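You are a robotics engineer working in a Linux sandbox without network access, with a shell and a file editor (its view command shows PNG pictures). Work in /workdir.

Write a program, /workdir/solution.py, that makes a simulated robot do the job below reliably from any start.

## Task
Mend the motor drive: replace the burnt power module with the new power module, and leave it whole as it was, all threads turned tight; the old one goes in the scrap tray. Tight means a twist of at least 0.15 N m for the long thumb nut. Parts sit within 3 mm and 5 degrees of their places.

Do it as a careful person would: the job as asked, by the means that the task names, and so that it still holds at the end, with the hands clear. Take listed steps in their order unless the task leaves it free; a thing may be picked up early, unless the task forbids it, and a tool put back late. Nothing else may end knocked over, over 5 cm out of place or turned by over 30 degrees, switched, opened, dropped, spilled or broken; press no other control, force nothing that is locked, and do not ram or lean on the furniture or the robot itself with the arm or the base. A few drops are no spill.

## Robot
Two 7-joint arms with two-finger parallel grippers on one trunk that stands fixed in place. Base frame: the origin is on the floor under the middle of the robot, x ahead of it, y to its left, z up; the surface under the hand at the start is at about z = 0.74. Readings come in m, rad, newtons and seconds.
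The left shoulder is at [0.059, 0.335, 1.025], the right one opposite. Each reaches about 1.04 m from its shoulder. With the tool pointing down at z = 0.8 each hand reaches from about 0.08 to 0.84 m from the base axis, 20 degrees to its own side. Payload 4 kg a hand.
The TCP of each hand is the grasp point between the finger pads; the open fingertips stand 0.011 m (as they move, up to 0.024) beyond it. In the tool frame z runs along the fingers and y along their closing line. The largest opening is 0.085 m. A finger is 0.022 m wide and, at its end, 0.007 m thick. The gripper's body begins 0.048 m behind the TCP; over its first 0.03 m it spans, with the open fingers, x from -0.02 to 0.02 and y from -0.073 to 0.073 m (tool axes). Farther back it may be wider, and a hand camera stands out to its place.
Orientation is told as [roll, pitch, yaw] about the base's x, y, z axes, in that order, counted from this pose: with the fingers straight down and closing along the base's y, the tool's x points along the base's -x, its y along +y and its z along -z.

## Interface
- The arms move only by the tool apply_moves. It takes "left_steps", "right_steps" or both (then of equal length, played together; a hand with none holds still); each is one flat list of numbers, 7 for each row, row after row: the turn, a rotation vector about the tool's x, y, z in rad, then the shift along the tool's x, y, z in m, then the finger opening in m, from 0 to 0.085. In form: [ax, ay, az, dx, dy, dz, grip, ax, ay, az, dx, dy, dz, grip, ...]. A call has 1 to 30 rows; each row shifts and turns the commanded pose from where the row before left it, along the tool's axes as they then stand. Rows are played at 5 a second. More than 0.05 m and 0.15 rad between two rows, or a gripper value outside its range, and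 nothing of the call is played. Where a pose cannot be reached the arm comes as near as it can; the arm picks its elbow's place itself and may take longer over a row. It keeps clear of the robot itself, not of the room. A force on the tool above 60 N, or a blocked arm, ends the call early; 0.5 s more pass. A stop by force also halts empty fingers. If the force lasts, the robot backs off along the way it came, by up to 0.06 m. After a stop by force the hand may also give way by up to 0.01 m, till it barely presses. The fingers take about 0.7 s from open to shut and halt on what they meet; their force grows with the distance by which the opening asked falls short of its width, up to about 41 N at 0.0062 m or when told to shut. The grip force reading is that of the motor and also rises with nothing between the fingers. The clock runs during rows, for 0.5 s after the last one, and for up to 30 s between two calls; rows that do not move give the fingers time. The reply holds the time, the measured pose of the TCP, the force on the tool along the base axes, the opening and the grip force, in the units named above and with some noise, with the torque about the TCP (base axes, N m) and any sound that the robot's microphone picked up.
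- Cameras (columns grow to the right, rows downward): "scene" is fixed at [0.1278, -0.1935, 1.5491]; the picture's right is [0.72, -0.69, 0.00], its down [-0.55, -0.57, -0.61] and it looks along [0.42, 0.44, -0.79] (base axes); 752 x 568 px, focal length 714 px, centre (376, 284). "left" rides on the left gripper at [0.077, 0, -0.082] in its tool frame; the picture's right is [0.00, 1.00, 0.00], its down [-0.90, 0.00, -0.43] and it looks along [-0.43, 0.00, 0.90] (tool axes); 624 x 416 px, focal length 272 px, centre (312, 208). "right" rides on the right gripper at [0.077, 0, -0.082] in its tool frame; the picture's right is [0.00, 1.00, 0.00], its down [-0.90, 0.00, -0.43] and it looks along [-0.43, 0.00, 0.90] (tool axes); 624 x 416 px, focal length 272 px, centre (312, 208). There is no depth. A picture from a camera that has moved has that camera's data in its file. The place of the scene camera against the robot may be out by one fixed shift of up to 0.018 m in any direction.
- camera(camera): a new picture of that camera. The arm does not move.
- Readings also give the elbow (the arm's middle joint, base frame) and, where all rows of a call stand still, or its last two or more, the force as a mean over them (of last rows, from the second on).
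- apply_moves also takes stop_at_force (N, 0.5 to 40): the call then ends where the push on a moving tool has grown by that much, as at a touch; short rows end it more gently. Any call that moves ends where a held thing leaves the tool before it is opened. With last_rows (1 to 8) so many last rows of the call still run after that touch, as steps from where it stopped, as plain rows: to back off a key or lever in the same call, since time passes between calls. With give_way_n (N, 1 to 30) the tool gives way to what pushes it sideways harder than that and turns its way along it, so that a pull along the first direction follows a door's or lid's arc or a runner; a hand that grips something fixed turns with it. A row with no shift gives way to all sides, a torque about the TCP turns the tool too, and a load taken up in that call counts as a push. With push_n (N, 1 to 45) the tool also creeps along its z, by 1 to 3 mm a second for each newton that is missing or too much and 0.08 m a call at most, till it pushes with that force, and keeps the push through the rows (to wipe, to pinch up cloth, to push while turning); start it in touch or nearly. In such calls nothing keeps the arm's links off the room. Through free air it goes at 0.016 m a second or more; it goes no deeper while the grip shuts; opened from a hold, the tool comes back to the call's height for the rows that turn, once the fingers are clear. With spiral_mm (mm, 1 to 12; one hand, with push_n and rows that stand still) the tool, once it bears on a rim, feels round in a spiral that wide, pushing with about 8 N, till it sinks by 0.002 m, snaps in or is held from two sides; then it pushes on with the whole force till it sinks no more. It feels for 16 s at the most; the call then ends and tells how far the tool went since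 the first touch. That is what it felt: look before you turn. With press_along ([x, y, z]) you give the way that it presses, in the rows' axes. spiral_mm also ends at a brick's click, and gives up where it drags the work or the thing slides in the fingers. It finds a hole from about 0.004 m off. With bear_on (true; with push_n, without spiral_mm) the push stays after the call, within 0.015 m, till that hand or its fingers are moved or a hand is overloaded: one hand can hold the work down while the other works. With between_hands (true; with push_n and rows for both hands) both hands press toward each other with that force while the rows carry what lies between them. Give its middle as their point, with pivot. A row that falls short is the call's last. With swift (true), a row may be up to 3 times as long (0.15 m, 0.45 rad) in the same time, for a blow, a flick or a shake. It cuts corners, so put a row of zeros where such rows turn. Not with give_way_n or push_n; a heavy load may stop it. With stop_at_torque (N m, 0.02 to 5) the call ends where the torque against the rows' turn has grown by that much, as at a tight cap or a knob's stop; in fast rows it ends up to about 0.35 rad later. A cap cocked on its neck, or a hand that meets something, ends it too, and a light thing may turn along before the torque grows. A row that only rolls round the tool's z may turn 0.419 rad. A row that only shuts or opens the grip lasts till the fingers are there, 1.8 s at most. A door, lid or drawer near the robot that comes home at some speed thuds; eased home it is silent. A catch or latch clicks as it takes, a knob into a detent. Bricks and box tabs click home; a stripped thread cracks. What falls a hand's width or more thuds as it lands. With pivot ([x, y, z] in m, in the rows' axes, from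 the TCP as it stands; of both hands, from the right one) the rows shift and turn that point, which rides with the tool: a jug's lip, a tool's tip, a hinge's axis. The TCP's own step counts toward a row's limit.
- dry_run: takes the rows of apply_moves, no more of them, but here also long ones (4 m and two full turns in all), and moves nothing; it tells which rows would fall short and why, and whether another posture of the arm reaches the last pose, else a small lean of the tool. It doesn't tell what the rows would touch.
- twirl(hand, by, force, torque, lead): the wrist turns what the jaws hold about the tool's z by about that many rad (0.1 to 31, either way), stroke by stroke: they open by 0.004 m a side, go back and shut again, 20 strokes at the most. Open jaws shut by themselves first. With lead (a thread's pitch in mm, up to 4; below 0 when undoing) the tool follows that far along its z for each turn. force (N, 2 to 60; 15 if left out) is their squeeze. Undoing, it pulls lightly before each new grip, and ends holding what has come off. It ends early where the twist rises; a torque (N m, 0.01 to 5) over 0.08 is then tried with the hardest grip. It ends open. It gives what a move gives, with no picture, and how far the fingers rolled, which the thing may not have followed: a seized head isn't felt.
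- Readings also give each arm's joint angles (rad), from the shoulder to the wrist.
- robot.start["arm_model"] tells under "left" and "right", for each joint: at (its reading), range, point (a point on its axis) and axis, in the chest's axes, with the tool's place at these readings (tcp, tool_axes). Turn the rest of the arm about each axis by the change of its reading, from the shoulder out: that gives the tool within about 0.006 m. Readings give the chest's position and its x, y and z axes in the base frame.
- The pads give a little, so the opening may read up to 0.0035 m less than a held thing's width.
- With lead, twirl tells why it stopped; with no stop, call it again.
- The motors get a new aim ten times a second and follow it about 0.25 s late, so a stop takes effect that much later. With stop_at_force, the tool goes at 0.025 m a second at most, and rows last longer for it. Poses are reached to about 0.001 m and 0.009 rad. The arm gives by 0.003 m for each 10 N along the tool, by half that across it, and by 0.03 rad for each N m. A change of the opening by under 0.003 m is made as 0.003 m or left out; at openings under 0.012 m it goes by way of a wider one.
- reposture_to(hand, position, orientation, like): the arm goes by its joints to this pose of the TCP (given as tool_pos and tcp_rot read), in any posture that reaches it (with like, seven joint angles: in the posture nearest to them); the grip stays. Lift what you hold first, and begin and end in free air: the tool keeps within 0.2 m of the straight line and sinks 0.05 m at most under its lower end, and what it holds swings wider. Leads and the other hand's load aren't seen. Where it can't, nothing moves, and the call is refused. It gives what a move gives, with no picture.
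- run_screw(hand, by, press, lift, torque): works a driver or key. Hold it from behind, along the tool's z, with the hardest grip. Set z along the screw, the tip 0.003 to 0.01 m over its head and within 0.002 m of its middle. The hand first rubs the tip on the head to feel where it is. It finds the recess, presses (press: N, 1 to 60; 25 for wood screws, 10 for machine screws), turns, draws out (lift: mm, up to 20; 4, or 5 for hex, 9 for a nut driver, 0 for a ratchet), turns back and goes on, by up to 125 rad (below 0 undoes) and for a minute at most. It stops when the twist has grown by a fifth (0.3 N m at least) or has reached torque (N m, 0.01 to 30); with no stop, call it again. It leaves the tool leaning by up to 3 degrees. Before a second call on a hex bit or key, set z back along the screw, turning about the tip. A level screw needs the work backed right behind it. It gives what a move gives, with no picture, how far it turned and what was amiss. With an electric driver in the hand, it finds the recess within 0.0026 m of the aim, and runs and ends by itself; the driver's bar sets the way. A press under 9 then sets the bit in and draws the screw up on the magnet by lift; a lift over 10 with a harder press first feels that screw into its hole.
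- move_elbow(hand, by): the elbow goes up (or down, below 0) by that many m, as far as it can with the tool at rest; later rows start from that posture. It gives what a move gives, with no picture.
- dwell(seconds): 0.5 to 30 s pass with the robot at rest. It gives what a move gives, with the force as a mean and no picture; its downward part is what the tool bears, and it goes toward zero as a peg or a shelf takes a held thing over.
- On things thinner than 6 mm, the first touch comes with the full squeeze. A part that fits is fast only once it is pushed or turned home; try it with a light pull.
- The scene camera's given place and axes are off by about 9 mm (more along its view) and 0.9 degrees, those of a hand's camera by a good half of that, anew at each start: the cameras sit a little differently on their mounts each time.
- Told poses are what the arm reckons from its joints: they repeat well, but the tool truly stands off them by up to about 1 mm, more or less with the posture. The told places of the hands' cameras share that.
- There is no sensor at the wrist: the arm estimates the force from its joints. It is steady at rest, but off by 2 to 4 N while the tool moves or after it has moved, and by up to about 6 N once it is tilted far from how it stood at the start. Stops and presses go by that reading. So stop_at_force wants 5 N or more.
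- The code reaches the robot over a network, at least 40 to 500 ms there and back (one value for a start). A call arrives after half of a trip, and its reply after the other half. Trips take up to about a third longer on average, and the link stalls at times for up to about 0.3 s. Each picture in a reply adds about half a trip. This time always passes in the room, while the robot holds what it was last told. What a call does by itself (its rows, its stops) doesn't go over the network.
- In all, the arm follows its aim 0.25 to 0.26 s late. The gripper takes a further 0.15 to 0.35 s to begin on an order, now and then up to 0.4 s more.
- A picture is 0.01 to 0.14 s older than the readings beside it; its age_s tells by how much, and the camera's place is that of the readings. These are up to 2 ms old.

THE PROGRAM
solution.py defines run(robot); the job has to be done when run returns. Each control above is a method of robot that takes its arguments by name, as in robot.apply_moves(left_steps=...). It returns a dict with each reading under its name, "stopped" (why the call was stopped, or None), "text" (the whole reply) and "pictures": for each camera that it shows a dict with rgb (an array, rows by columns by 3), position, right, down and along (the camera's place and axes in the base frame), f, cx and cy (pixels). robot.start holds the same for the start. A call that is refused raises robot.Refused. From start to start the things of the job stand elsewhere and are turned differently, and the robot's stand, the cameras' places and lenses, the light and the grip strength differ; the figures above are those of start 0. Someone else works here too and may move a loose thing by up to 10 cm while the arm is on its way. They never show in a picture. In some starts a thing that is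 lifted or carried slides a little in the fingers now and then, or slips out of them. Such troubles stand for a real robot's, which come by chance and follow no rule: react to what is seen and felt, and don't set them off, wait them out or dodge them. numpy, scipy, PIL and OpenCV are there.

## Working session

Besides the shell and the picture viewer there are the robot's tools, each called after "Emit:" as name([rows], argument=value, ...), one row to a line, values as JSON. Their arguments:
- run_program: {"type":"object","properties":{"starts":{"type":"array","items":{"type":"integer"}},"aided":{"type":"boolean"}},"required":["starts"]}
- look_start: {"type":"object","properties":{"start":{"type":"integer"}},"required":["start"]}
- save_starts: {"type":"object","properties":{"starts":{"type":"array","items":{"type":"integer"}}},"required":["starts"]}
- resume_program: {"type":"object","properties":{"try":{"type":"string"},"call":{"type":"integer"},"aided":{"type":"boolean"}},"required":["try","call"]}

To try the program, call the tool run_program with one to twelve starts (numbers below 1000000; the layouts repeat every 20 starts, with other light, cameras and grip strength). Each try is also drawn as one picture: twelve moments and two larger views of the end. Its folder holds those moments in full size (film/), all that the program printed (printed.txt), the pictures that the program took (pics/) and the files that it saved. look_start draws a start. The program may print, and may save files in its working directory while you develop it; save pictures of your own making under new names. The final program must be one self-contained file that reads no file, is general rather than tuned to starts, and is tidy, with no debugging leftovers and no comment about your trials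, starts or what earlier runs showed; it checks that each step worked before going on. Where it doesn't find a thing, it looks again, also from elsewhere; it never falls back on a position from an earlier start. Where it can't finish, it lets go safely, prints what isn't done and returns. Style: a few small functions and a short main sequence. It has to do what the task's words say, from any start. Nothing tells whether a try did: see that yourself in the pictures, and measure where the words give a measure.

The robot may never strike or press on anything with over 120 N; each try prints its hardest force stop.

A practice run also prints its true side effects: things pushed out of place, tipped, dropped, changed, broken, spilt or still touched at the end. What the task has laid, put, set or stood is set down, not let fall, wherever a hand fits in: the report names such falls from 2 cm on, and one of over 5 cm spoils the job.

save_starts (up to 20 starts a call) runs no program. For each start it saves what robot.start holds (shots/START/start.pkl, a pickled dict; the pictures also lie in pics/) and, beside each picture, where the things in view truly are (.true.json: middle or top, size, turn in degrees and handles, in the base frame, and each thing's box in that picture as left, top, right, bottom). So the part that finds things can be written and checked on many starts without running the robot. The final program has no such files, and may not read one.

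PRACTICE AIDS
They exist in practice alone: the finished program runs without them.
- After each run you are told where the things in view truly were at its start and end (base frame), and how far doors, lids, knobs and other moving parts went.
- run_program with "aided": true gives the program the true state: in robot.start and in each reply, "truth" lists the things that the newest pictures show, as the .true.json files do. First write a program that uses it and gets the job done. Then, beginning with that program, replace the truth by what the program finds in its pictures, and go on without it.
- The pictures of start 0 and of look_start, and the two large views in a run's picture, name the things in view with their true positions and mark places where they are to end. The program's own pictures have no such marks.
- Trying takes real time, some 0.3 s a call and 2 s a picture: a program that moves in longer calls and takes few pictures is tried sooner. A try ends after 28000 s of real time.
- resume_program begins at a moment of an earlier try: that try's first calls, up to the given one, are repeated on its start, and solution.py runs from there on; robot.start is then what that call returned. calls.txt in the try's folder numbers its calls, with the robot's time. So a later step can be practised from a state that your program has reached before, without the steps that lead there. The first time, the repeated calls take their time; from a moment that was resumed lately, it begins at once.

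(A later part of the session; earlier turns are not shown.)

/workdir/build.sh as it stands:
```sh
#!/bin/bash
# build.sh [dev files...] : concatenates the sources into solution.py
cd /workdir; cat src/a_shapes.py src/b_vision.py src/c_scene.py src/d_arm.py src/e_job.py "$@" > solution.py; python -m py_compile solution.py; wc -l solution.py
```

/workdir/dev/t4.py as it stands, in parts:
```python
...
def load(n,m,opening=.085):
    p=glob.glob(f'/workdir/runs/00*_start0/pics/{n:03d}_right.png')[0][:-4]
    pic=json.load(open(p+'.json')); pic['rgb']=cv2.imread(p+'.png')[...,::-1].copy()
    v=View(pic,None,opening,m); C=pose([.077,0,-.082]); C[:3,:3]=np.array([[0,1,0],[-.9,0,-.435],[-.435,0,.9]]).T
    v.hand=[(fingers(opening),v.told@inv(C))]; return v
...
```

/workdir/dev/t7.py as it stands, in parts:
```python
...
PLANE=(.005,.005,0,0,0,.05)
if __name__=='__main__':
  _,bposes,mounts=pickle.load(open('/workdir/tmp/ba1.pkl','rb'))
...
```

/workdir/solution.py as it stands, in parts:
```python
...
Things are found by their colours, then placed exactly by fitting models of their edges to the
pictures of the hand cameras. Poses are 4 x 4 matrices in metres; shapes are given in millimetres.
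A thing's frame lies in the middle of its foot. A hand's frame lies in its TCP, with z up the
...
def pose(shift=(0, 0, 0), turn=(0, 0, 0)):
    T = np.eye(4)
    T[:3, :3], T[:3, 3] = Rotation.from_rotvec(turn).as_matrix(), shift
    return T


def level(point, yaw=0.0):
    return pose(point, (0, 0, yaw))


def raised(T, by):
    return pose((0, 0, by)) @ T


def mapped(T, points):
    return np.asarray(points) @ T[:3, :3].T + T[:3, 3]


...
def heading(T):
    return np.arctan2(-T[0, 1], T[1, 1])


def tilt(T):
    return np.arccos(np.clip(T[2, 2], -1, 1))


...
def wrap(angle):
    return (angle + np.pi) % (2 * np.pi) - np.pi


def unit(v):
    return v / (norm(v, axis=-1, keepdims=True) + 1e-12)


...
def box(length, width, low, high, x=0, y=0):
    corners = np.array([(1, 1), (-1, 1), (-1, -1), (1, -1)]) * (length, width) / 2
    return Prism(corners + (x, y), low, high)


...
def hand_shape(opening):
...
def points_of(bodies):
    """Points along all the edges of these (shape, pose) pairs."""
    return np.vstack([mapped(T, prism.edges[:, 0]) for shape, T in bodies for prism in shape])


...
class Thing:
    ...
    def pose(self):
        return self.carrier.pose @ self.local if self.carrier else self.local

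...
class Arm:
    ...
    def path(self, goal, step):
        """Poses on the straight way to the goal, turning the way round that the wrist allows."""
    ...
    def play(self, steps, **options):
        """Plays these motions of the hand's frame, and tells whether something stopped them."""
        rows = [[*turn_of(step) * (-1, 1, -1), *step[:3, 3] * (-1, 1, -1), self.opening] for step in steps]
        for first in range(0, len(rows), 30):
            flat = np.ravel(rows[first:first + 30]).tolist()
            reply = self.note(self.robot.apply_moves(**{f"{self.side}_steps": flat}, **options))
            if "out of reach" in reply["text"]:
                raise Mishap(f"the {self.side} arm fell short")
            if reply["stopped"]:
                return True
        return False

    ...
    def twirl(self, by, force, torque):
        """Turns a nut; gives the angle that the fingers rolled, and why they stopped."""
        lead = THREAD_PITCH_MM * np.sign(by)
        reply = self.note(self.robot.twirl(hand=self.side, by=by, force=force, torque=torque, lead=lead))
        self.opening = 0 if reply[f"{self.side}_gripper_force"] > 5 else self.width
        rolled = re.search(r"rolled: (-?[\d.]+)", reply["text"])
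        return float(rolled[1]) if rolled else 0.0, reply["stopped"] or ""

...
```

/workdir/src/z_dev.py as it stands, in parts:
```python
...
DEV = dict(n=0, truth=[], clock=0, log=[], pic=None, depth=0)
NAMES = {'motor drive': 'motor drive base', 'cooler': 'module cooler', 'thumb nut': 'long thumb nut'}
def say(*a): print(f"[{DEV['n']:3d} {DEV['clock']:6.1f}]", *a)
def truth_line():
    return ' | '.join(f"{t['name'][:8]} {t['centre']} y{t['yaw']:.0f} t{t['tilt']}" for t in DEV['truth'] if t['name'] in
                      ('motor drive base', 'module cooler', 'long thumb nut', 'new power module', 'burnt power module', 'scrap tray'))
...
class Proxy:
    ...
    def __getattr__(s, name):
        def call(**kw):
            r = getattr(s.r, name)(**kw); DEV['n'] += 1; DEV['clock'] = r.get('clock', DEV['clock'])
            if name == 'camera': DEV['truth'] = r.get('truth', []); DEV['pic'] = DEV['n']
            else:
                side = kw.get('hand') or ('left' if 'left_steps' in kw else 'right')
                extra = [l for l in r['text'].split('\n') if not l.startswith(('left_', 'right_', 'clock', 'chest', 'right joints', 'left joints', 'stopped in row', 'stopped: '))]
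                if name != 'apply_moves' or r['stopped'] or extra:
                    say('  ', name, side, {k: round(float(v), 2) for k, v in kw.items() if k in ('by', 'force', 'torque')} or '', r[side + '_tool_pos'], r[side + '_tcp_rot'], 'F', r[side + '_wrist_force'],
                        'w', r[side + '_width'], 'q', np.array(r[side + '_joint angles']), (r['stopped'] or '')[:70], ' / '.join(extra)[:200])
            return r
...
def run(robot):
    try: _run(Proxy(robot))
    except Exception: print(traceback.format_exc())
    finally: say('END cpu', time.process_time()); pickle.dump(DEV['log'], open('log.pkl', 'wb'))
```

Emit:
run_program(starts=[0,2,4,9], aided=true)

```text
start 0: the program ran to its end; ended at 0 s after 0 calls; force stops 0; side effects: none; picture: runs/011_start0/film.png
truly, at the start (base frame, m): motor drive base middle [0.484, 0.062, 0.764], turned -72.0 degrees; new power module middle [0.51, -0.106, 0.749], turned -88.0 degrees; module cooler middle [0.484, 0.062, 0.788], turned -72.0 degrees; long thumb nut middle [0.47, 0.104, 0.796], turned -72.0 degrees; long thumb nut middle [0.497, 0.02, 0.796], turned -72.0 degrees; burnt power module middle [0.484, 0.062, 0.764], turned -72.0 degrees; scrap top [0.484, 0.276, 0.744], turned -66.0 degrees; scrap tray middle [0.484, 0.276, 0.754], turned -66.0 degrees; yellow patch plug middle [0.623, -0.288, 0.746], turned -90.0 degrees; yellow patch lead middle [0.513, -0.312, 0.743]; yellow patch plug middle [0.623, -0.336, 0.746], turned -90.0 degrees; radio module middle [0.58, 0.475, 0.749], turned -90.0 degrees; red patch plug middle [0.623, -0.392, 0.746], turned -90.0 degrees; clip-in fan middle [0.65, 0.465, 0.749], turned -90.0 degrees; red patch lead middle [0.514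, -0.416, 0.743]; four-pole plug middle [0.575, 0.535, 0.751], turned -90.0 degrees
truly, at the end (base frame, m): motor drive base middle [0.484, 0.062, 0.764], turned -72.0 degrees; new power module middle [0.51, -0.106, 0.749], turned -88.0 degrees; module cooler middle [0.484, 0.062, 0.788], turned -72.0 degrees; long thumb nut middle [0.47, 0.104, 0.796], turned -72.0 degrees; long thumb nut middle [0.497, 0.02, 0.796], turned -72.0 degrees; burnt power module middle [0.484, 0.062, 0.764], turned -72.0 degrees; scrap top [0.484, 0.276, 0.744], turned -66.0 degrees; scrap tray middle [0.484, 0.276, 0.754], turned -66.0 degrees; yellow patch plug middle [0.623, -0.288, 0.746], turned -90.0 degrees; yellow patch lead middle [0.513, -0.312, 0.743]; yellow patch plug middle [0.623, -0.336, 0.746], turned -90.0 degrees; radio module middle [0.58, 0.475, 0.749], turned -90.0 degrees; red patch plug middle [0.623, -0.392, 0.746], turned -90.0 degrees; clip-in fan middle [0.65, 0.465, 0.749], turned -90.0 degrees; red patch lead middle [0.514, -0.416, 0.743]; four-pole plug middle [0.575, 0.535, 0.751], turned -90.0 degrees
Traceback (most recent call last):
  File "solution.py", line 865, in run
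    try: _run(Proxy(robot))
         ~~~~^^^^^^^^^^^^^^
  File "solution.py", line 787, in run
    worker.scene.search(thing, view)
    ~~~~~~~~~~~~~~~~~~~^^^^^^^^^^^^^
  File "solution.py", line 833, in <lambda>
    setattr(cls, name, lambda self, *a, **k: f(old, self, *a, **k))
                                             ~^^^^^^^^^^^^^^^^^^^^
  File "solution.py", line 850, in _
    DEV['log'].append(dict(kind='search', n=DEV['pic'], i=self.things.index(thing), state=_state(self), args=(), mount=view.mount.copy(), hand=view.hand[1], width=DEV.get('width'), truth=DEV['truth']))
                                                                                          ~~~~~~^^^^^^
  File "solution.py", line 839, in _state
    return [(t.name, t.local if t.local is None else t.pose.copy(), t.lost, getattr(t.carrier, 'name', getattr(t.carrier, 'side', None))) for t in scene.things]
                                                     ^^^^^^
  File "solution.py", line 331, in pose
    return self.carrier.pose @ self.local if self.carrier else self.local
           ~~~~~~~~~~~~~~~~~~^~~~~~~~~~~~
ValueError: matmul: Input operand 0 does not have enough dimensions (has 0, gufunc core with signature (n?,k),(k,m?)->(n?,m?) requires 1)

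[  0    0.0] END cpu 1.60407392

start 2: the program ran to its end; ended at 0 s after 0 calls; force stops 0; side effects: none; picture: runs/011_start2/film.png
truly, at the start (base frame, m): motor drive base middle [0.492, 0.054, 0.764], turned -99.0 degrees; new power module middle [0.477, -0.08, 0.749], turned -78.0 degrees; module cooler middle [0.492, 0.054, 0.788], turned -99.0 degrees; long thumb nut middle [0.499, 0.097, 0.796], turned -99.0 degrees; long thumb nut middle [0.485, 0.011, 0.796], turned -99.0 degrees; scrap top [0.465, 0.264, 0.744], turned -102.0 degrees; scrap tray middle [0.465, 0.264, 0.754], turned -102.0 degrees; radio module middle [0.48, 0.475, 0.749], turned -90.0 degrees; clip-in fan middle [0.55, 0.465, 0.749], turned -90.0 degrees; four-pole plug middle [0.475, 0.535, 0.751], turned -90.0 degrees; three-pole plug middle [0.54, 0.535, 0.751], turned -90.0 degrees; yellow patch plug middle [0.523, -0.288, 0.746], turned -90.0 degrees; yellow patch lead middle [0.413, -0.312, 0.743]; stub antenna middle [0.595, 0.557, 0.772], turned 90.0 degrees; yellow patch plug middle [0.523, -0.336, 0.746], turned -90.0 degrees; motor drive leaflet middle [0.795, 0.045, 0.873], turned -86.0 degrees
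truly, at the end (base frame, m): motor drive base middle [0.492, 0.054, 0.764], turned -99.0 degrees; new power module middle [0.477, -0.08, 0.749], turned -78.0 degrees; module cooler middle [0.492, 0.054, 0.788], turned -99.0 degrees; long thumb nut middle [0.499, 0.097, 0.796], turned -99.0 degrees; long thumb nut middle [0.485, 0.011, 0.796], turned -99.0 degrees; scrap top [0.465, 0.264, 0.744], turned -102.0 degrees; scrap tray middle [0.465, 0.264, 0.754], turned -102.0 degrees; radio module middle [0.48, 0.475, 0.749], turned -90.0 degrees; clip-in fan middle [0.55, 0.465, 0.749], turned -90.0 degrees; four-pole plug middle [0.475, 0.535, 0.751], turned -90.0 degrees; three-pole plug middle [0.54, 0.535, 0.751], turned -90.0 degrees; yellow patch plug middle [0.523, -0.288, 0.746], turned -90.0 degrees; yellow patch lead middle [0.413, -0.312, 0.743]; stub antenna middle [0.595, 0.557, 0.772], turned 90.0 degrees; yellow patch plug middle [0.523, -0.336, 0.746], turned -90.0 degrees; motor drive leaflet middle [0.795, 0.045, 0.873], turned -86.0 degrees
Traceback (most recent call last):
  File "solution.py", line 865, in run
    try: _run(Proxy(robot))
         ~~~~^^^^^^^^^^^^^^
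  File "solution.py", line 787, in run
    worker.scene.search(thing, view)
    ~~~~~~~~~~~~~~~~~~~^^^^^^^^^^^^^
  File "solution.py", line 833, in <lambda>
    setattr(cls, name, lambda self, *a, **k: f(old, self, *a, **k))
                                             ~^^^^^^^^^^^^^^^^^^^^
  File "solution.py", line 850, in _
    DEV['log'].append(dict(kind='search', n=DEV['pic'], i=self.things.index(thing), state=_state(self), args=(), mount=view.mount.copy(), hand=view.hand[1], width=DEV.get('width'), truth=DEV['truth']))
                                                                                          ~~~~~~^^^^^^
  File "solution.py", line 839, in _state
    return [(t.name, t.local if t.local is None else t.pose.copy(), t.lost, getattr(t.carrier, 'name', getattr(t.carrier, 'side', None))) for t in scene.things]
                                                     ^^^^^^
  File "solution.py", line 331, in pose
    return self.carrier.pose @ self.local if self.carrier else self.local
           ~~~~~~~~~~~~~~~~~~^~~~~~~~~~~~
ValueError: matmul: Input operand 0 does not have enough dimensions (has 0, gufunc core with signature (n?,k),(k,m?)->(n?,m?) requires 1)

[  0    0.0] END cpu 1.475565575

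start 4: the program ran to its end; ended at 0 s after 0 calls; force stops 0; side effects: none; picture: runs/011_start4/film.png
truly, at the start (base frame, m): motor drive base middle [0.444, -0.043, 0.764], turned -132.0 degrees; new power module middle [0.438, -0.188, 0.749], turned -99.0 degrees; module cooler middle [0.444, -0.043, 0.788], turned -132.0 degrees; long thumb nut middle [0.473, -0.01, 0.796], turned -132.0 degrees; long thumb nut middle [0.414, -0.075, 0.796], turned -132.0 degrees; burnt power module middle [0.444, -0.043, 0.764], turned -132.0 degrees; scrap top [0.442, 0.196, 0.744], turned -82.0 degrees; scrap tray middle [0.442, 0.196, 0.754], turned -82.0 degrees; radio module middle [0.53, 0.425, 0.749], turned -90.0 degrees; clip-in fan middle [0.6, 0.415, 0.749], turned -90.0 degrees; yellow patch plug middle [0.573, -0.338, 0.746], turned -90.0 degrees; yellow patch lead middle [0.464, -0.362, 0.743]; motor drive leaflet middle [0.797, 0.053, 0.873], turned -85.0 degrees; yellow patch plug middle [0.573, -0.386, 0.746], turned -90.0 degrees; four-pole plug middle [0.525, 0.485, 0.751], turned -90.0 degrees; three-pole plug middle [0.59, 0.485, 0.751], turned -90.0 degrees
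truly, at the end (base frame, m): motor drive base middle [0.444, -0.043, 0.764], turned -132.0 degrees; new power module middle [0.438, -0.188, 0.749], turned -99.0 degrees; module cooler middle [0.444, -0.043, 0.788], turned -132.0 degrees; long thumb nut middle [0.473, -0.01, 0.796], turned -132.0 degrees; long thumb nut middle [0.414, -0.075, 0.796], turned -132.0 degrees; burnt power module middle [0.444, -0.043, 0.764], turned -132.0 degrees; scrap top [0.442, 0.196, 0.744], turned -82.0 degrees; scrap tray middle [0.442, 0.196, 0.754], turned -82.0 degrees; radio module middle [0.53, 0.425, 0.749], turned -90.0 degrees; clip-in fan middle [0.6, 0.415, 0.749], turned -90.0 degrees; yellow patch plug middle [0.573, -0.338, 0.746], turned -90.0 degrees; yellow patch lead middle [0.464, -0.362, 0.743]; motor drive leaflet middle [0.797, 0.053, 0.873], turned -85.0 degrees; yellow patch plug middle [0.573, -0.386, 0.746], turned -90.0 degrees; four-pole plug middle [0.525, 0.485, 0.751], turned -90.0 degrees; three-pole plug middle [0.59, 0.485, 0.751], turned -90.0 degrees
Traceback (most recent call last):
  File "solution.py", line 865, in run
    try: _run(Proxy(robot))
         ~~~~^^^^^^^^^^^^^^
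  File "solution.py", line 787, in run
    worker.scene.search(thing, view)
    ~~~~~~~~~~~~~~~~~~~^^^^^^^^^^^^^
  File "solution.py", line 833, in <lambda>
    setattr(cls, name, lambda self, *a, **k: f(old, self, *a, **k))
                                             ~^^^^^^^^^^^^^^^^^^^^
  File "solution.py", line 850, in _
    DEV['log'].append(dict(kind='search', n=DEV['pic'], i=self.things.index(thing), state=_state(self), args=(), mount=view.mount.copy(), hand=view.hand[1], width=DEV.get('width'), truth=DEV['truth']))
                                                                                          ~~~~~~^^^^^^
  File "solution.py", line 839, in _state
    return [(t.name, t.local if t.local is None else t.pose.copy(), t.lost, getattr(t.carrier, 'name', getattr(t.carrier, 'side', None))) for t in scene.things]
                                                     ^^^^^^
  File "solution.py", line 331, in pose
    return self.carrier.pose @ self.local if self.carrier else self.local
           ~~~~~~~~~~~~~~~~~~^~~~~~~~~~~~
ValueError: matmul: Input operand 0 does not have enough dimensions (has 0, gufunc core with signature (n?,k),(k,m?)->(n?,m?) requires 1)

[  0    0.0] END cpu 1.456421948

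start 9: the program ran to its end; ended at 0 s after 0 calls; force stops 0; side effects: none; picture: runs/011_start9/film.png
truly, at the start (base frame, m): motor drive base middle [0.612, 0.071, 0.764], turned -122.0 degrees; new power module middle [0.486, -0.085, 0.749], turned -84.0 degrees; module cooler middle [0.612, 0.071, 0.788], turned -122.0 degrees; long thumb nut middle [0.635, 0.108, 0.796], turned -122.0 degrees; long thumb nut middle [0.588, 0.034, 0.796], turned -122.0 degrees; burnt power module middle [0.612, 0.071, 0.764], turned -122.0 degrees; scrap top [0.424, 0.088, 0.744], turned -101.0 degrees; scrap tray middle [0.424, 0.088, 0.754], turned -101.0 degrees; yellow patch lead middle [0.463, -0.262, 0.743]; yellow patch plug middle [0.572, -0.238, 0.746], turned -90.0 degrees; radio module middle [0.531, 0.525, 0.749], turned -90.0 degrees; clip-in fan middle [0.601, 0.515, 0.749], turned -90.0 degrees; yellow patch plug middle [0.572, -0.286, 0.746], turned -90.0 degrees; red patch lead middle [0.463, -0.366, 0.743]; red patch plug middle [0.572, -0.342, 0.746], turned -90.0 degrees; motor drive leaflet middle [0.849, 0.102, 0.873], turned -102.0 degrees
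truly, at the end (base frame, m): motor drive base middle [0.612, 0.071, 0.764], turned -122.0 degrees; new power module middle [0.486, -0.085, 0.749], turned -84.0 degrees; module cooler middle [0.612, 0.071, 0.788], turned -122.0 degrees; long thumb nut middle [0.635, 0.108, 0.796], turned -122.0 degrees; long thumb nut middle [0.588, 0.034, 0.796], turned -122.0 degrees; burnt power module middle [0.612, 0.071, 0.764], turned -122.0 degrees; scrap top [0.424, 0.088, 0.744], turned -101.0 degrees; scrap tray middle [0.424, 0.088, 0.754], turned -101.0 degrees; yellow patch lead middle [0.463, -0.262, 0.743]; yellow patch plug middle [0.572, -0.238, 0.746], turned -90.0 degrees; radio module middle [0.531, 0.525, 0.749], turned -90.0 degrees; clip-in fan middle [0.601, 0.515, 0.749], turned -90.0 degrees; yellow patch plug middle [0.572, -0.286, 0.746], turned -90.0 degrees; red patch lead middle [0.463, -0.366, 0.743]; red patch plug middle [0.572, -0.342, 0.746], turned -90.0 degrees; motor drive leaflet middle [0.849, 0.102, 0.873], turned -102.0 degrees
Traceback (most recent call last):
  File "solution.py", line 865, in run
    try: _run(Proxy(robot))
         ~~~~^^^^^^^^^^^^^^
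  File "solution.py", line 787, in run
    worker.scene.search(thing, view)
    ~~~~~~~~~~~~~~~~~~~^^^^^^^^^^^^^
  File "solution.py", line 833, in <lambda>
    setattr(cls, name, lambda self, *a, **k: f(old, self, *a, **k))
                                             ~^^^^^^^^^^^^^^^^^^^^
  File "solution.py", line 850, in _
    DEV['log'].append(dict(kind='search', n=DEV['pic'], i=self.things.index(thing), state=_state(self), args=(), mount=view.mount.copy(), hand=view.hand[1], width=DEV.get('width'), truth=DEV['truth']))
                                                                                          ~~~~~~^^^^^^
  File "solution.py", line 839, in _state
    return [(t.name, t.local if t.local is None else t.pose.copy(), t.lost, getattr(t.carrier, 'name', getattr(t.carrier, 'side', None))) for t in scene.things]
                                                     ^^^^^^
  File "solution.py", line 331, in pose
    return self.carrier.pose @ self.local if self.carrier else self.local
           ~~~~~~~~~~~~~~~~~~^~~~~~~~~~~~
ValueError: matmul: Input operand 0 does not have enough dimensions (has 0, gufunc core with signature (n?,k),(k,m?)->(n?,m?) requires 1)

[  0    0.0] END cpu 1.60989887
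```

```bash
cd /workdir; python - <<'EOF'
p='src/z_dev.py'; s=open(p).read()
s=s.replace('''def say(*a): print(f"[{DEV['n']:3d} {DEV['clock']:6.1f}]", *a)''','''DEVFILE = []
def say(*a):
    if not DEVFILE: DEVFILE.append(open('dev.txt', 'w'))
    _print(f"[{DEV['n']:3d} {DEV['clock']:6.1f}]", *a, file=DEVFILE[0], flush=True)
_print = print
def print(*a): say('PRINT', *a); _print(f"[{DEV['n']}]", *a)''')
s=s.replace("t.local if t.local is None else t.pose.copy(), t.lost","t.local if t.local is None else t.local.copy(), t.lost")
open(p,'w').write(s)
EOF
cat > dev/mock.py <<'EOF'
"""Crude kinematic stand-in for the robot, to catch slips of logic."""
import sys,os,pickle,json,glob; sys.path[:0]=['/workdir']
import solution as S
from solution import pose,level,mapped,inv,norm,np,cv2,Rotation,turn_of,heading,wrap,raised,tilt
LENS=pose([-.077,0,.082]); LENS[:3,:3]=Rotation.from_matrix(np.diag([-1,1,-1])@np.array([[0,1,0],[-.9,0,-.435],[-.435,0,.9]]).T).as_matrix()
COL={'motor drive base':[(235,235,235),(40,120,60),(225,225,215),(40,100,55)]+[(230,230,230)]*4+[(70,170,120)]*2+[(190,150,40),(170,170,170)]*2,
 'new power module':[(30,95,200),(240,240,240),(45,45,50)],'burnt power module':[(75,48,36),(190,180,150),(45,45,50)],'module cooler':[(45,45,52),(15,15,18),(90,110,120),(90,110,120)],
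 'long thumb nut':[(200,45,40),(235,70,60),(30,5,5)],'scrap tray':[(190,45,40)]}
class Body:
    def __init__(s,name,shape,T,w=0): s.name,s.shape,s.T,s.w,s.turns=name,shape,T,w,None; s.c=np.vstack([p.corners for p in shape])
class Mock:
    class Refused(Exception): pass
    def __init__(s,n,events=None):
        st=pickle.load(open(f'/workdir/shots/{n}/start.pkl','rb')); T={}; s.events=events or {}; s.rng=np.random.default_rng(n); s.lifts=0
        for f in glob.glob(f'/workdir/shots/{n}/pics/*.true.json'):
            j=json.load(open(f)); j=j if isinstance(j,list) else j['things']
            for t in j: T.setdefault(t['name'],t)
        P=lambda n: level([*T[n]['centre'][:2],.74],np.radians(T[n]['yaw'])); D=P('motor drive base')
        s.drive=Body('motor drive base',S.BOARD,D); s.tray=Body('scrap tray',[S.box(110,130,0,4)],P('scrap tray')); s.tray.shape=S.TRAY
        s.parts=[Body('new power module',S.MODULE,P('new power module'),.037),Body('burnt power module',S.MODULE,D@S.SOCKET,.037),Body('module cooler',S.COOLER,D@S.COOLER_SEAT,.044)]+[Body('long thumb nut',S.NUT,D@x,.025) for x in S.STUDS]
        for b in s.parts[3:]: b.turns=39.
        s.H={a:pose(st[a+'_tool_pos']) for a in('left','right')}; s.w=dict(left=.085,right=.085); s.held=dict(left=None,right=None); s.clock=0; s.n=0
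        s.err={a:pose(s.rng.normal(0,.003,3),s.rng.normal(0,.005,3)) for a in s.H}; s.q7={a:0 for a in s.H}
        s.start=s.reply(); s.start['pictures']={a:s.picture(a) for a in s.H}
    def truth(s): return [dict(name=b.name,centre=mapped(b.T,[0,0,b.c[:,2].max()/2]).round(3).tolist(),yaw=round(np.degrees(heading(b.T))),tilt=round(np.degrees(tilt(b.T)))) for b in [s.drive,s.tray]+s.parts]
    def reply(s,stopped=None,text=''):
        r=dict(clock=s.clock,stopped=stopped,text=text,truth=s.truth())
        for a,H in s.H.items():
            g=1 if a=='left' else -1; d=H[:2,3]-[.06,.335*g]; q7=wrap(np.pi-g*(heading(H)-np.arctan2(d[1],d[0])))
            r.update({a+'_tool_pos':H[:3,3].round(4).tolist(),a+'_tcp_rot':Rotation.from_matrix(H[:3,:3]).as_euler('xyz').round(3).tolist(),a+'_width':s.w[a],a+'_wrist_force':[0,0,0],a+'_gripper_force':40 if s.held[a] else 0,a+'_joint angles':[0]*6+[q7]})
        return r
    def picture(s,a):
        C=s.H[a]@LENS; R=C@s.err[a]; K=2; im=np.full((416*K,624*K,3),(110,145,178),np.uint8); zb=np.full(im.shape[:2],9.,np.float32)
        px=lambda L:(np.array([312,208])+272*L[:,:2]/np.maximum(L[:,2:],.01))*K-.5
        hand=[S.box(22,7,t,t+38,y=g*(s.w[a]*500+3.5)) for t in [2500*(s.w[a]-.011)**2-24.3] for g in(1,-1)]+[S.box(30,30,25,60,y=g*(s.w[a]*500+22)) for g in (1,-1)]
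        for shape,T,cols in [(b.shape if b is not s.tray else [S.box(110,130,0,4)]+[S.box(3,130,4,27,x=x) for x in(-53.5,53.5)]+[S.box(110,3,4,27,y=y) for y in(-63.5,63.5)],b.T,COL[b.name]*5) for b in [s.drive,s.tray]+s.parts]+[(hand,s.H[a],[(25,25,28)]*4)]:
            M=inv(R)@T
            for p,col in zip(shape,cols):
                L=mapped(M,p.corners); n=len(L)//2
                if L[:,2].min()<.012: continue
                faces=[[i,(i+1)%n,(i+1)%n+n,i+n] for i in range(n)]+[list(range(n)),list(range(n,2*n))]
                for f,N in zip(faces,p.normals):
                    Nc=M[:3,:3]@N; d=Nc@L[f[0]]
                    if d>=0: continue
                    P=px(L[f]); lo=np.maximum(P.min(0).astype(int)-1,0); hi=np.minimum(P.max(0).astype(int)+2,im.shape[1::-1])
                    if (hi<=lo).any(): continue
                    yy,xx=np.mgrid[lo[1]:hi[1],lo[0]:hi[0]]; m=np.ones(xx.shape,bool); sg=np.sign(cv2.contourArea(np.float32(P),True))
                    for A,B in zip(P,np.roll(P,-1,0)): m&=sg*((B[0]-A[0])*(yy-A[1])-(B[1]-A[1])*(xx-A[0]))>=0
                    z=d/(Nc[0]*((xx+.5)/K-312)/272+Nc[1]*((yy+.5)/K-208)/272+Nc[2]+1e-12); m&=(z<zb[yy,xx])&(z>0)
                    zb[yy[m],xx[m]]=z[m]; im[yy[m],xx[m]]=np.array(col)*(.5+.5*max(0,(T[:3,:3]@N)[2]))
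        im=cv2.resize(im,None,fx=1/K,fy=1/K,interpolation=cv2.INTER_AREA); im=np.clip(im+s.rng.normal(0,2,im.shape),0,255).astype(np.uint8)
        return dict(rgb=im,position=C[:3,3],right=C[:3,0],down=C[:3,1],along=C[:3,2],f=272,cx=312,cy=208)
    def camera(s,camera):
        s.n+=1; p=s.picture(camera); cv2.imwrite(f'pics/{s.n:03d}_{camera}.png',p['rgb'][...,::-1]); return dict(stopped=None,text='',truth=s.truth(),pictures={camera:p})
    def floor(s,b):
        L=inv(s.drive.T)@b.T; Lt=inv(s.tray.T)@b.T; r=norm(L[:2,3])
        if abs(Lt[0,3])<.05 and abs(Lt[1,3])<.06: return .744
        if abs(L[0,3])>.08 or abs(L[1,3])>.048: return .74
        if b.w==.025: return .7838 if norm(abs(L[:2,3])-[.044,0])<.0012 else .788
        if b.w==.044: return .7736 if r<.0012 else .788
        return .7547 if r<.0012 and L[0,0]>.999 else .7588
    def grip(s,a,g):
        H=s.H[a]
        if s.held[a] and g>s.w[a]+.002:
            b=s.held[a][0]; s.held[a]=None; low=mapped(b.T,b.c)[:,2].min(); fall=low-s.floor(b)
            if fall>.003: S.say('MOCK fall',b.name,fall)
            if b.turns is None: b.T=raised(b.T,-fall); s.settle(b)
            if b.w==.025 and abs(s.floor(b)-.7838)<1e-5 and b.turns is None: b.turns=0.
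        if not s.held[a]:
            for b in s.parts:
                P=mapped(inv(H)@b.T,S.points_of([(b.shape,np.eye(4))])); P=P[(abs(P[:,0])<.011)&(P[:,2]>-.022)&(P[:,2]<.015)]
                if len(P) and abs(P[:,1]).max()<s.w[a]/2+.001 and np.ptp(P[:,1])>g:
                    b.T=H@pose([0,-(P[:,1].max()+P[:,1].min())/2,0])@inv(H)@b.T; s.held[a]=(b,inv(H)@b.T,b.T[2,3]); s.w[a]=np.ptp(P[:,1]); return
            s.w[a]=g
    def settle(s,b):
        ups=[np.array(u,float) for u in [(0,0,1),(0,0,-1),(1,0,0),(-1,0,0),(0,1,0),(0,-1,0)]]; up=b.T[2,:3]
        if b.w==.025: r=S.unit(up*[1,1,0]+1e-9); ups=ups[:2]+[r*.949+[0,0,.316]]
        u=max(ups,key=lambda u:u@up); ax=np.cross(b.T[:3,:3]@u,[0,0,1]); ang=np.arcsin(min(1,norm(ax)))
        if ang>.15: S.say('MOCK topples',b.name,np.degrees(ang))
        c=mapped(b.T,b.c.mean(0)); b.T=pose(c,S.unit(ax)*ang)@pose(-c)@b.T; b.T=raised(b.T,s.floor(b)-mapped(b.T,b.c)[:,2].min())
    def apply_moves(s,left_steps=None,right_steps=None,stop_at_force=None,**kw):
        s.n+=1; a='left' if left_steps else 'right'; rows=np.reshape(left_steps or right_steps,(-1,7)); F=np.array([-1,1,-1]); assert len(rows)<=30
        for r in rows:
            assert norm(r[:3])<=.15 and norm(r[3:6])<=.05 and 0<=r[6]<=.085,r
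            s.grip(a,r[6]); s.clock+=.2; s.H[a]=s.H[a]@pose(r[3:6]*F,r[:3]*F); g=1 if a=='left' else -1
            if norm(mapped(s.H[a],[0,0,.309])-[.06,.335*g,1.025])>.735: return s.reply(None,'out of reach')
            if abs(s.reply()[a+'_joint angles'][6])>3.0 and s.n>4: S.say('MOCK wrist limit')
            low=S.points_of([(S.hand_shape(s.w[a])[1::3],s.H[a])])[:,2].min()+.001
            if low<.74: S.say('MOCK fingers in bench',low)
            if s.held[a]:
                b,L,z0=s.held[a]; b.T=s.H[a]@L; d=s.floor(b)-mapped(b.T,b.c)[:,2].min()
                if b.turns is not None and b.T[2,3]>z0+.003:
                    assert b.turns<=0,'lifting the drive'; b.turns=None
                if d>1e-4 and r[5]>0 and b.turns is None:
                    s.H[a]=raised(s.H[a],d); b.T=s.H[a]@L
                    if not stop_at_force: S.say('MOCK hard contact',b.name,d)
                    return s.reply('force')
                if z0 and b.T[2,3]>z0+.012:
                    s.held[a]=(b,L,0) if 0 else (b,L,None); s.lifts+=1; ev=s.events.get(s.lifts)
                    if ev: return ev(s,a,b) or s.reply()
        return s.reply()
    def twirl(s,hand,by,force,torque,lead):
        s.n+=1; s.clock+=60; H=s.H[hand]; b=min(s.parts[3:],key=lambda b:norm(b.T[:2,3]-H[:2,3])); assert norm(b.T[:2,3]-H[:2,3])<.002 and b.turns is not None
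        new=np.clip(b.turns+by,0,39); d=new-b.turns; b.turns=new; b.T=raised(b.T,-d*.0008/6.283); s.H[hand]=raised(H,-d*.0008/6.283)@level((0,0,0),s.rng.uniform(-1,1)); s.w[hand]=.0376; s.held[hand]=None; stop=None
        if new==0: s.grip(hand,0); s.H[hand]=raised(s.H[hand],.005); b.T=raised(b.T,.005); b.turns=None; stop='it has come off its thread and is still held'
        if new==39: stop='the twist at the wrist rose to the torque asked for'
        return s.reply(stop,f'fingers rolled: {d:.3f}')
    def reposture_to(s,hand,position,orientation,like=None):
        s.n+=1; s.H[hand]=pose(position,Rotation.from_euler('xyz',orientation).as_rotvec()); return s.reply()
def drop(turn,shift):
    def ev(s,a,b):
        s.held[a]=None; s.w[a]=0; b.T=pose(b.T[:3,3]+[*shift,0],(0,0,s.rng.uniform(-3,3)))@pose(turn=turn); s.settle(b); S.say('MOCK drop',b.name); return s.reply('a held thing left the tool')
    return ev
def slide(dz):
    def ev(s,a,b): s.held[a]=(b,raised(s.held[a][1],-dz),None)
    return ev
if __name__=='__main__':
    os.makedirs('/workdir/tmp/mock/pics',exist_ok=True); os.chdir('/workdir/tmp/mock'); os.system('rm -f pics/*')
    m=Mock(int(sys.argv[1]),eval(sys.argv[2]) if len(sys.argv)>2 else None); S.run(m); print(S.truth_line(),[b.turns for b in m.parts[3:]])
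EOF
./build.sh src/z_dev.py; time python dev/mock.py 0; cut -c1-170 tmp/mock/dev.txt | head -70
```

```text
872 solution.py
[115] Trying again: the burnt power module is not where it was.
[116] Trying again: the burnt power module is not where it was.
[117] Trying again: the burnt power module is not where it was.
[118] Trying again: the burnt power module is not where it was.
[119] Trying again: the burnt power module is not where it was.
[120] Trying again: the burnt power module is not where it was.
[121] Trying again: the burnt power module is not where it was.
[122] Trying again: the burnt power module is not where it was.
[122] Stopped: too much went wrong. Not done: scrap the burnt module; put in the new module; put back the cooler; put back a thumb nut; screw it down; put back a thumb nut; screw it down; tighten a thumb nut; tighten a thumb nut; tighten a thumb nut; tighten a thumb nut.
[123] Traceback (most recent call last):
  File "/workdir/solution.py", line 870, in run
    try: _run(Proxy(robot))
         ~~~~^^^^^^^^^^^^^^
  File "/workdir/solution.py", line 796, in run
    worker.let_go()
    ~~~~~~~~~~~~~^^
  File "/workdir/solution.py", line 744, in let_go
    self.place(self.arm.load, None, self.spot_for(self.arm.load))
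    ~~~~~~~~~~^^^^^^^^^^^^^^^^^^^^^^^^^^^^^^^^^^^^^^^^^^^^^^^^^^^
  File "/workdir/solution.py", line 655, in place
    self.carry(part, target.pose @ seat if target else seat)
    ~~~~~~~~~~^^^^^^^^^^^^^^^^^^^^^^^^^^^^^^^^^^^^^^^^^^^^^^
  File "/workdir/solution.py", line 633, in carry
    self.check_hold(self.look())
    ~~~~~~~~~~~~~~~^^^^^^^^^^^^^
  File "/workdir/solution.py", line 628, in check_hold
    self.scene.follow(part, view, IN_HAND, self.arm.pose)
    ~~~~~~~~~~~~~~~~~^^^^^^^^^^^^^^^^^^^^^^^^^^^^^^^^^^^^
  File "/workdir/solution.py", line 838, in <lambda>
    setattr(cls, name, lambda self, *a, **k: f(old, self, *a, **k))
                                             ~^^^^^^^^^^^^^^^^^^^^
  File "/workdir/solution.py", line 848, in _
    try: old(self, thing, view, *a, **k)
         ~~~^^^^^^^^^^^^^^^^^^^^^^^^^^^^
  File "/workdir/solution.py", line 385, in follow
    raise thing.lose("is not where it was")
solution.Mishap: the burnt power module is not where it was

motor dr [0.484, 0.062, 0.764] y-72 t0 | scrap tr [0.484, 0.276, 0.742] y-66 t0 | new powe [0.51, -0.106, 0.749] y-88 t0 | burnt po [0.484, 0.276, 0.753] y114 t0 | module c [0.295, 0.14, 0.754] y-72 t0 | long thu [0.365, 0.025, 0.757] y-40 t0 | long thu [0.395, -0.06, 0.757] y-97 t0 [None, None]
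[  0    0.0]      search motor drive True 0.63 1.1s err [-3.9 -3.3 -2. ] yaw 0.0 tilt 0.0/0
[  0    0.0]      search scrap tray False 0.00 0.0s motor dr [0.484, 0.062, 0.764] y-72 t0 | scrap tr [0.484, 0.276, 0.742] y-66 t0 | new powe [0.51, -0.106, 0.749] y-88 
[  0    0.0]      search new power module True 0.62 0.3s err [-4.5 -2.9  0.5] yaw 0.3 tilt 0.0/0
[  1    0.0]    reposture_to right  [0.42, -0.48, 1.0] [0.0, 0.0, 2.759] F [0, 0, 0] w 0.085 q [0. 0. 0. 0. 0. 0. 0.]  
[  1    0.0]      search scrap tray True 0.62 0.5s err [-0.3  0.3 10. ] yaw -179.8 tilt 0.0/0
[  2    0.0]    reposture_to left  [0.42, 0.48, 1.0] [0.0, 0.0, -2.759] F [0, 0, 0] w 0.085 q [0. 0. 0. 0. 0. 0. 0.]  
[  2    0.0] STEP <lambda> ['right']
[  3    3.0]    apply_moves right  [0.4803, 0.0587, 0.87] [0.0, 0.0, 1.894] F [0, 0, 0] w 0.085 q [ 0.  0.  0.  0.  0.  0. -2.]  
[  5    6.6]    apply_moves right  [0.4801, 0.0587, 0.87] [-0.0, 0.3, -2.389] F [0, 0, 0] w 0.085 q [ 0.  0.  0.  0.  0.  0. -0.]  
[  7    7.4]    apply_moves right  [0.4801, 0.0587, 0.87] [-0.0, -0.0, -2.389] F [0, 0, 0] w 0.085 q [0. 0. 0. 0. 0. 0. 0.]  
[  9   10.6]    apply_moves right  [0.4801, 0.0587, 0.87] [-0.0, 0.0, -0.389] F [0, 0, 0] w 0.085 q [0. 0. 0. 0. 0. 0. 2.]  
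[ 10   10.6]      follow motor drive 0.69 err [-0.   0.1 -2. ] yaw -0.1 tilt 0.0/0
[ 10   10.6]      follow motor drive 0.68 err [ 0.3  0.4 -2. ] yaw -0.1 tilt 0.0/0
[ 10   10.6]      follow motor drive 0.65 err [-0.1 -0.1 -2. ] yaw -0.1 tilt 0.0/0
[ 10   10.6]      follow motor drive 0.65 err [ 0.2 -0.  -2. ] yaw -0.1 tilt 0.0/0
[ 11   13.8]    apply_moves right  [0.4842, 0.062, 1.0] [0.0, -0.0, -2.389] F [0, 0, 0] w 0.085 q [ 0.  0.  0.  0.  0.  0. -0.]  
[ 12   13.8]      mount [ 4.   2.3 -0.5] [-0.3 -0.2  0.1]
[ 12   13.8] done motor dr [0.484, 0.062, 0.764] y-72 t0 | scrap tr [0.484, 0.276, 0.742] y-66 t0 | new powe [0.51, -0.106, 0.749] y-88 t0 | burnt po [0.484, 0.062, 0.764
[ 12   13.8] STEP <lambda> ['left']
[ 13   13.8]    reposture_to right  [0.42, -0.48, 1.0] [0.0, 0.0, 2.759] F [0, 0, 0] w 0.085 q [0. 0. 0. 0. 0. 0. 0.]  
[ 14   18.4]    apply_moves left  [0.4843, 0.062, 0.87] [0.0, 0.0, 0.57] F [0, 0, 0] w 0.085 q [0. 0. 0. 0. 0. 0. 2.]  
[ 16   22.0]    apply_moves left  [0.4842, 0.062, 0.87] [-0.0, 0.3, 2.57] F [0, 0, 0] w 0.085 q [ 0.  0.  0.  0.  0.  0. -0.]  
[ 18   22.8]    apply_moves left  [0.4842, 0.062, 0.87] [-0.0, -0.0, 2.57] F [0, 0, 0] w 0.085 q [0. 0. 0. 0. 0. 0. 0.]  
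[ 20   26.0]    apply_moves left  [0.4842, 0.062, 0.87] [0.0, 0.0, -1.713] F [0, 0, 0] w 0.085 q [ 0.  0.  0.  0.  0.  0. -2.]  
[ 21   26.0]      follow motor drive 0.63 err [ 0.1  0.  -2. ] yaw 0.2 tilt 0.0/0
[ 21   26.0]      follow motor drive 0.69 err [ 0.3 -0.4 -2. ] yaw 0.2 tilt 0.0/0
[ 21   26.0]      follow motor drive 0.70 err [-0.1  0.1 -2. ] yaw 0.2 tilt 0.0/0
[ 21   26.0]      follow motor drive 0.70 err [-0.  -0.1 -2. ] yaw 0.2 tilt 0.0/0
[ 22   29.2]    apply_moves left  [0.484, 0.0619, 1.0] [0.0, -0.0, 2.569] F [0, 0, 0] w 0.085 q [ 0.  0.  0.  0.  0.  0. -0.]  
[ 23   29.2]      mount [ 0.3 -1.2  3.6] [ 0.  -0.1 -0.1]
[ 23   29.2] done motor dr [0.484, 0.062, 0.764] y-72 t0 | scrap tr [0.484, 0.276, 0.742] y-66 t0 | new powe [0.51, -0.106, 0.749] y-88 t0 | burnt po [0.484, 0.062, 0.764
[ 23   29.2] STEP set_aside ['thumb nut']
[ 24   29.4]    apply_moves left  [0.484, 0.0619, 1.0] [0.0, -0.0, 2.569] F [0, 0, 0] w 0.045 q [ 0.  0.  0.  0.  0.  0. -0.]  
[ 25   30.6]    apply_moves left  [0.4702, 0.1037, 0.87] [0.0, 0.0, 1.889] F [0, 0, 0] w 0.045 q [0.  0.  0.  0.  0.  0.  0.7]  
[ 26   30.6]      follow motor drive 0.67 err [ 0.1  0.2 -2. ] yaw 0.2 tilt 0.0/0
[ 27   31.0]    apply_moves left  [0.4704, 0.104, 0.86] [-0.0, -0.0, 1.888] F [0, 0, 0] w 0.045 q [0.  0.  0.  0.  0.  0.  0.7]  
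[ 28   31.0]      follow motor drive 0.67 err [ 0.1  0.1 -2. ] yaw 0.2 tilt 0.0/0
[ 29   32.6]    apply_moves left  [0.4704, 0.1039, 0.825] [-0.0, -0.0, 1.888] F [0, 0, 0] w 0.045 q [0.  0.  0.  0.  0.  0.  0.7]  
[ 30   32.6]      follow motor drive 0.67 err [ 0.1  0.1 -2. ] yaw 0.2 tilt 0.0/0
[ 31   33.0]    apply_moves left  [0.4704, 0.1039, 0.825] [-0.0, -0.0, 1.888] F [0, 0, 0] w 0.045 q [0.  0.  0.  0.  0.  0.  0.7]  
[ 32   93.0]    twirl left {'by': -16.0, 'force': 20.0, 'torque': 0.6} [0.4704, 0.1039, 0.827] [-0.0, -0.0, 2.498] F [0, 0, 0] w 0.0376 q [0.  0.  0.  0.  0.  0.  0.1]  f
[ 33   93.0]      follow motor drive 0.68 err [ 0.1  0.1 -2. ] yaw 0.2 tilt 0.0/0
[ 34   93.4]    apply_moves left  [0.4703, 0.1039, 0.825] [-0.0, -0.0, 2.498] F [0, 0, 0] w 0.0376 q [0.  0.  0.  0.  0.  0.  0.1]  
[ 35  153.4]    twirl left {'by': -16.0, 'force': 20.0, 'torque': 0.6} [0.4703, 0.1039, 0.827] [0.0, -0.0, 1.974] F [0, 0, 0] w 0.0376 q [0.  0.  0.  0.  0.  0.  0.7]  fi
[ 36  153.4]      follow motor drive 0.68 err [ 0.1  0.1 -2. ] yaw 0.2 tilt 0.0/0
[ 37  153.8]    apply_moves left  [0.4703, 0.1039, 0.825] [-0.0, -0.0, 1.974] F [0, 0, 0] w 0.0376 q [0.  0.  0.  0.  0.  0.  0.7]  
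[ 38  213.8]    twirl left {'by': -16.0, 'force': 20.0, 'torque': 0.6} [0.4703, 0.1039, 0.8309] [-0.0, -0.0, 1.329] F [0, 0, 0] w 0.025193614541961694 q [0.  0.  0.  0.  
[ 39  214.4]    apply_moves left  [0.4703, 0.1039, 0.8553] [-0.0, -0.0, 1.329] F [0, 0, 0] w 0.025193614541961694 q [0.  0.  0.  0.  0.  0.  1.3]  
[ 40  214.4]      follow thumb nut 0.63 err [ 0.3 -0.1 -1.6] tilt 0.2/0 held [  0.    0.1 -43.9] lean -0.2
[ 41  216.0]    apply_moves left  [0.365, 0.0251, 0.8547] [0.0, 0.003, 1.888] F [0, 0, 0] w 0.025193614541961694 q [0.  0.  0.  0.  0.  0.  0.5]  
[ 42  216.0]      follow thumb nut 0.64 err [ 0.  -0.1 -2.2] tilt 0.1/0 held [ -0.1   0.1 -43.9] lean -0.1
[ 43  216.8]    apply_moves left  [0.365, 0.0252, 0.7959] [0.0, 0.002, 1.888] F [0, 0, 0] w 0.025193614541961694 q [0.  0.  0.  0.  0.  0.  0.5]  
[ 44  216.8]      follow thumb nut 0.64 err [-0.  0. -2.] tilt 0.0/0 held [ -0.1   0.1 -43.9] lean -0.1
[ 45  218.4]    apply_moves left  [0.365, 0.0252, 0.7821] [0.0, 0.002, 1.888] F [0, 0, 0] w 0.025193614541961694 q [0.  0.  0.  0.  0.  0.  0.5] force 
[ 46  218.4]      follow thumb nut 0.64 err [-0.   0.  -1.8] tilt 0.0/0 held [ -0.1   0.1 -43.9] lean -0.1
[ 47  218.6]    apply_moves left  [0.365, 0.0252, 0.7821] [0.0, 0.002, 1.888] F [0, 0, 0] w 0.045 q [0.  0.  0.  0.  0.  0.  0.5]  
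[ 48  219.0]    apply_moves left  [0.365, 0.0252, 0.8171] [0.0, 0.002, 1.888] F [0, 0, 0] w 0.045 q [0.  0.  0.  0.  0.  0.  0.5]  
[ 49  219.0]      follow thumb nut 0.64 err [ 0.   0.  -1.7] tilt 0.1/0
[ 49  219.0] done motor dr [0.484, 0.062, 0.764] y-72 t0 | scrap tr [0.484, 0.276, 0.742] y-66 t0 | new powe [0.51, -0.106, 0.749] y-88 t0 | burnt po [0.484, 0.062, 0.764
[ 49  219.0] STEP set_aside ['thumb nut']
[ 50  219.6]    apply_moves left  [0.365, 0.0252, 0.87] [0.0, 0.002, 1.888] F [0, 0, 0] w 0.045 q [0.  0.  0.  0.  0.  0.  0.5]  
[ 51  219.8]    apply_moves left  [0.365, 0.0252, 0.87] [0.0, 0.002, 1.888] F [0, 0, 0] w 0.045 q [0.  0.  0.  0.  0.  0.  0.5]  
[ 52  220.8]    apply_moves left  [0.4978, 0.0203, 0.87] [0.0, -0.0, 1.888] F [0, 0, 0] w 0.045 q [0.  0.  0.  0.  0.  0.  0.6]  
[ 53  220.8]      follow motor drive 0.66 err [-0.1 -0.  -2. ] yaw 0.2 tilt 0.0/0
[ 54  221.2]    apply_moves left  [0.4976, 0.0202, 0.86] [-0.0, -0.0, 1.888] F [0, 0, 0] w 0.045 q [0.  0.  0.  0.  0.  0.  0.6]  
[ 55  221.2]      follow motor drive 0.66 err [-0.2  0.1 -2. ] yaw 0.2 tilt 0.0/0
[ 56  222.8]    apply_moves left  [0.4976, 0.0203, 0.825] [-0.0, -0.0, 1.888] F [0, 0, 0] w 0.045 q [0.  0.  0.  0.  0.  0.  0.6]  
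[ 57  222.8]      follow motor drive 0.66 err [-0.2 -0.  -2. ] yaw 0.2 tilt 0.0/0
[ 58  223.2]    apply_moves left  [0.4976, 0.0202, 0.825] [-0.0, -0.0, 1.888] F [0, 0, 0] w 0.045 q [0.  0.  0.  0.  0.  0.  0.6]  
[ 59  283.2]    twirl left {'by': -16.0, 'force': 20.0, 'torque': 0.6} [0.4976, 0.0202, 0.827] [-0.0, -0.0, 2.057] F [0, 0, 0] w 0.0376 q [0.  0.  0.  0.  0.  0.  0.5]  f
real	0m29.332s
user	0m29.318s
sys	0m0.367s
```

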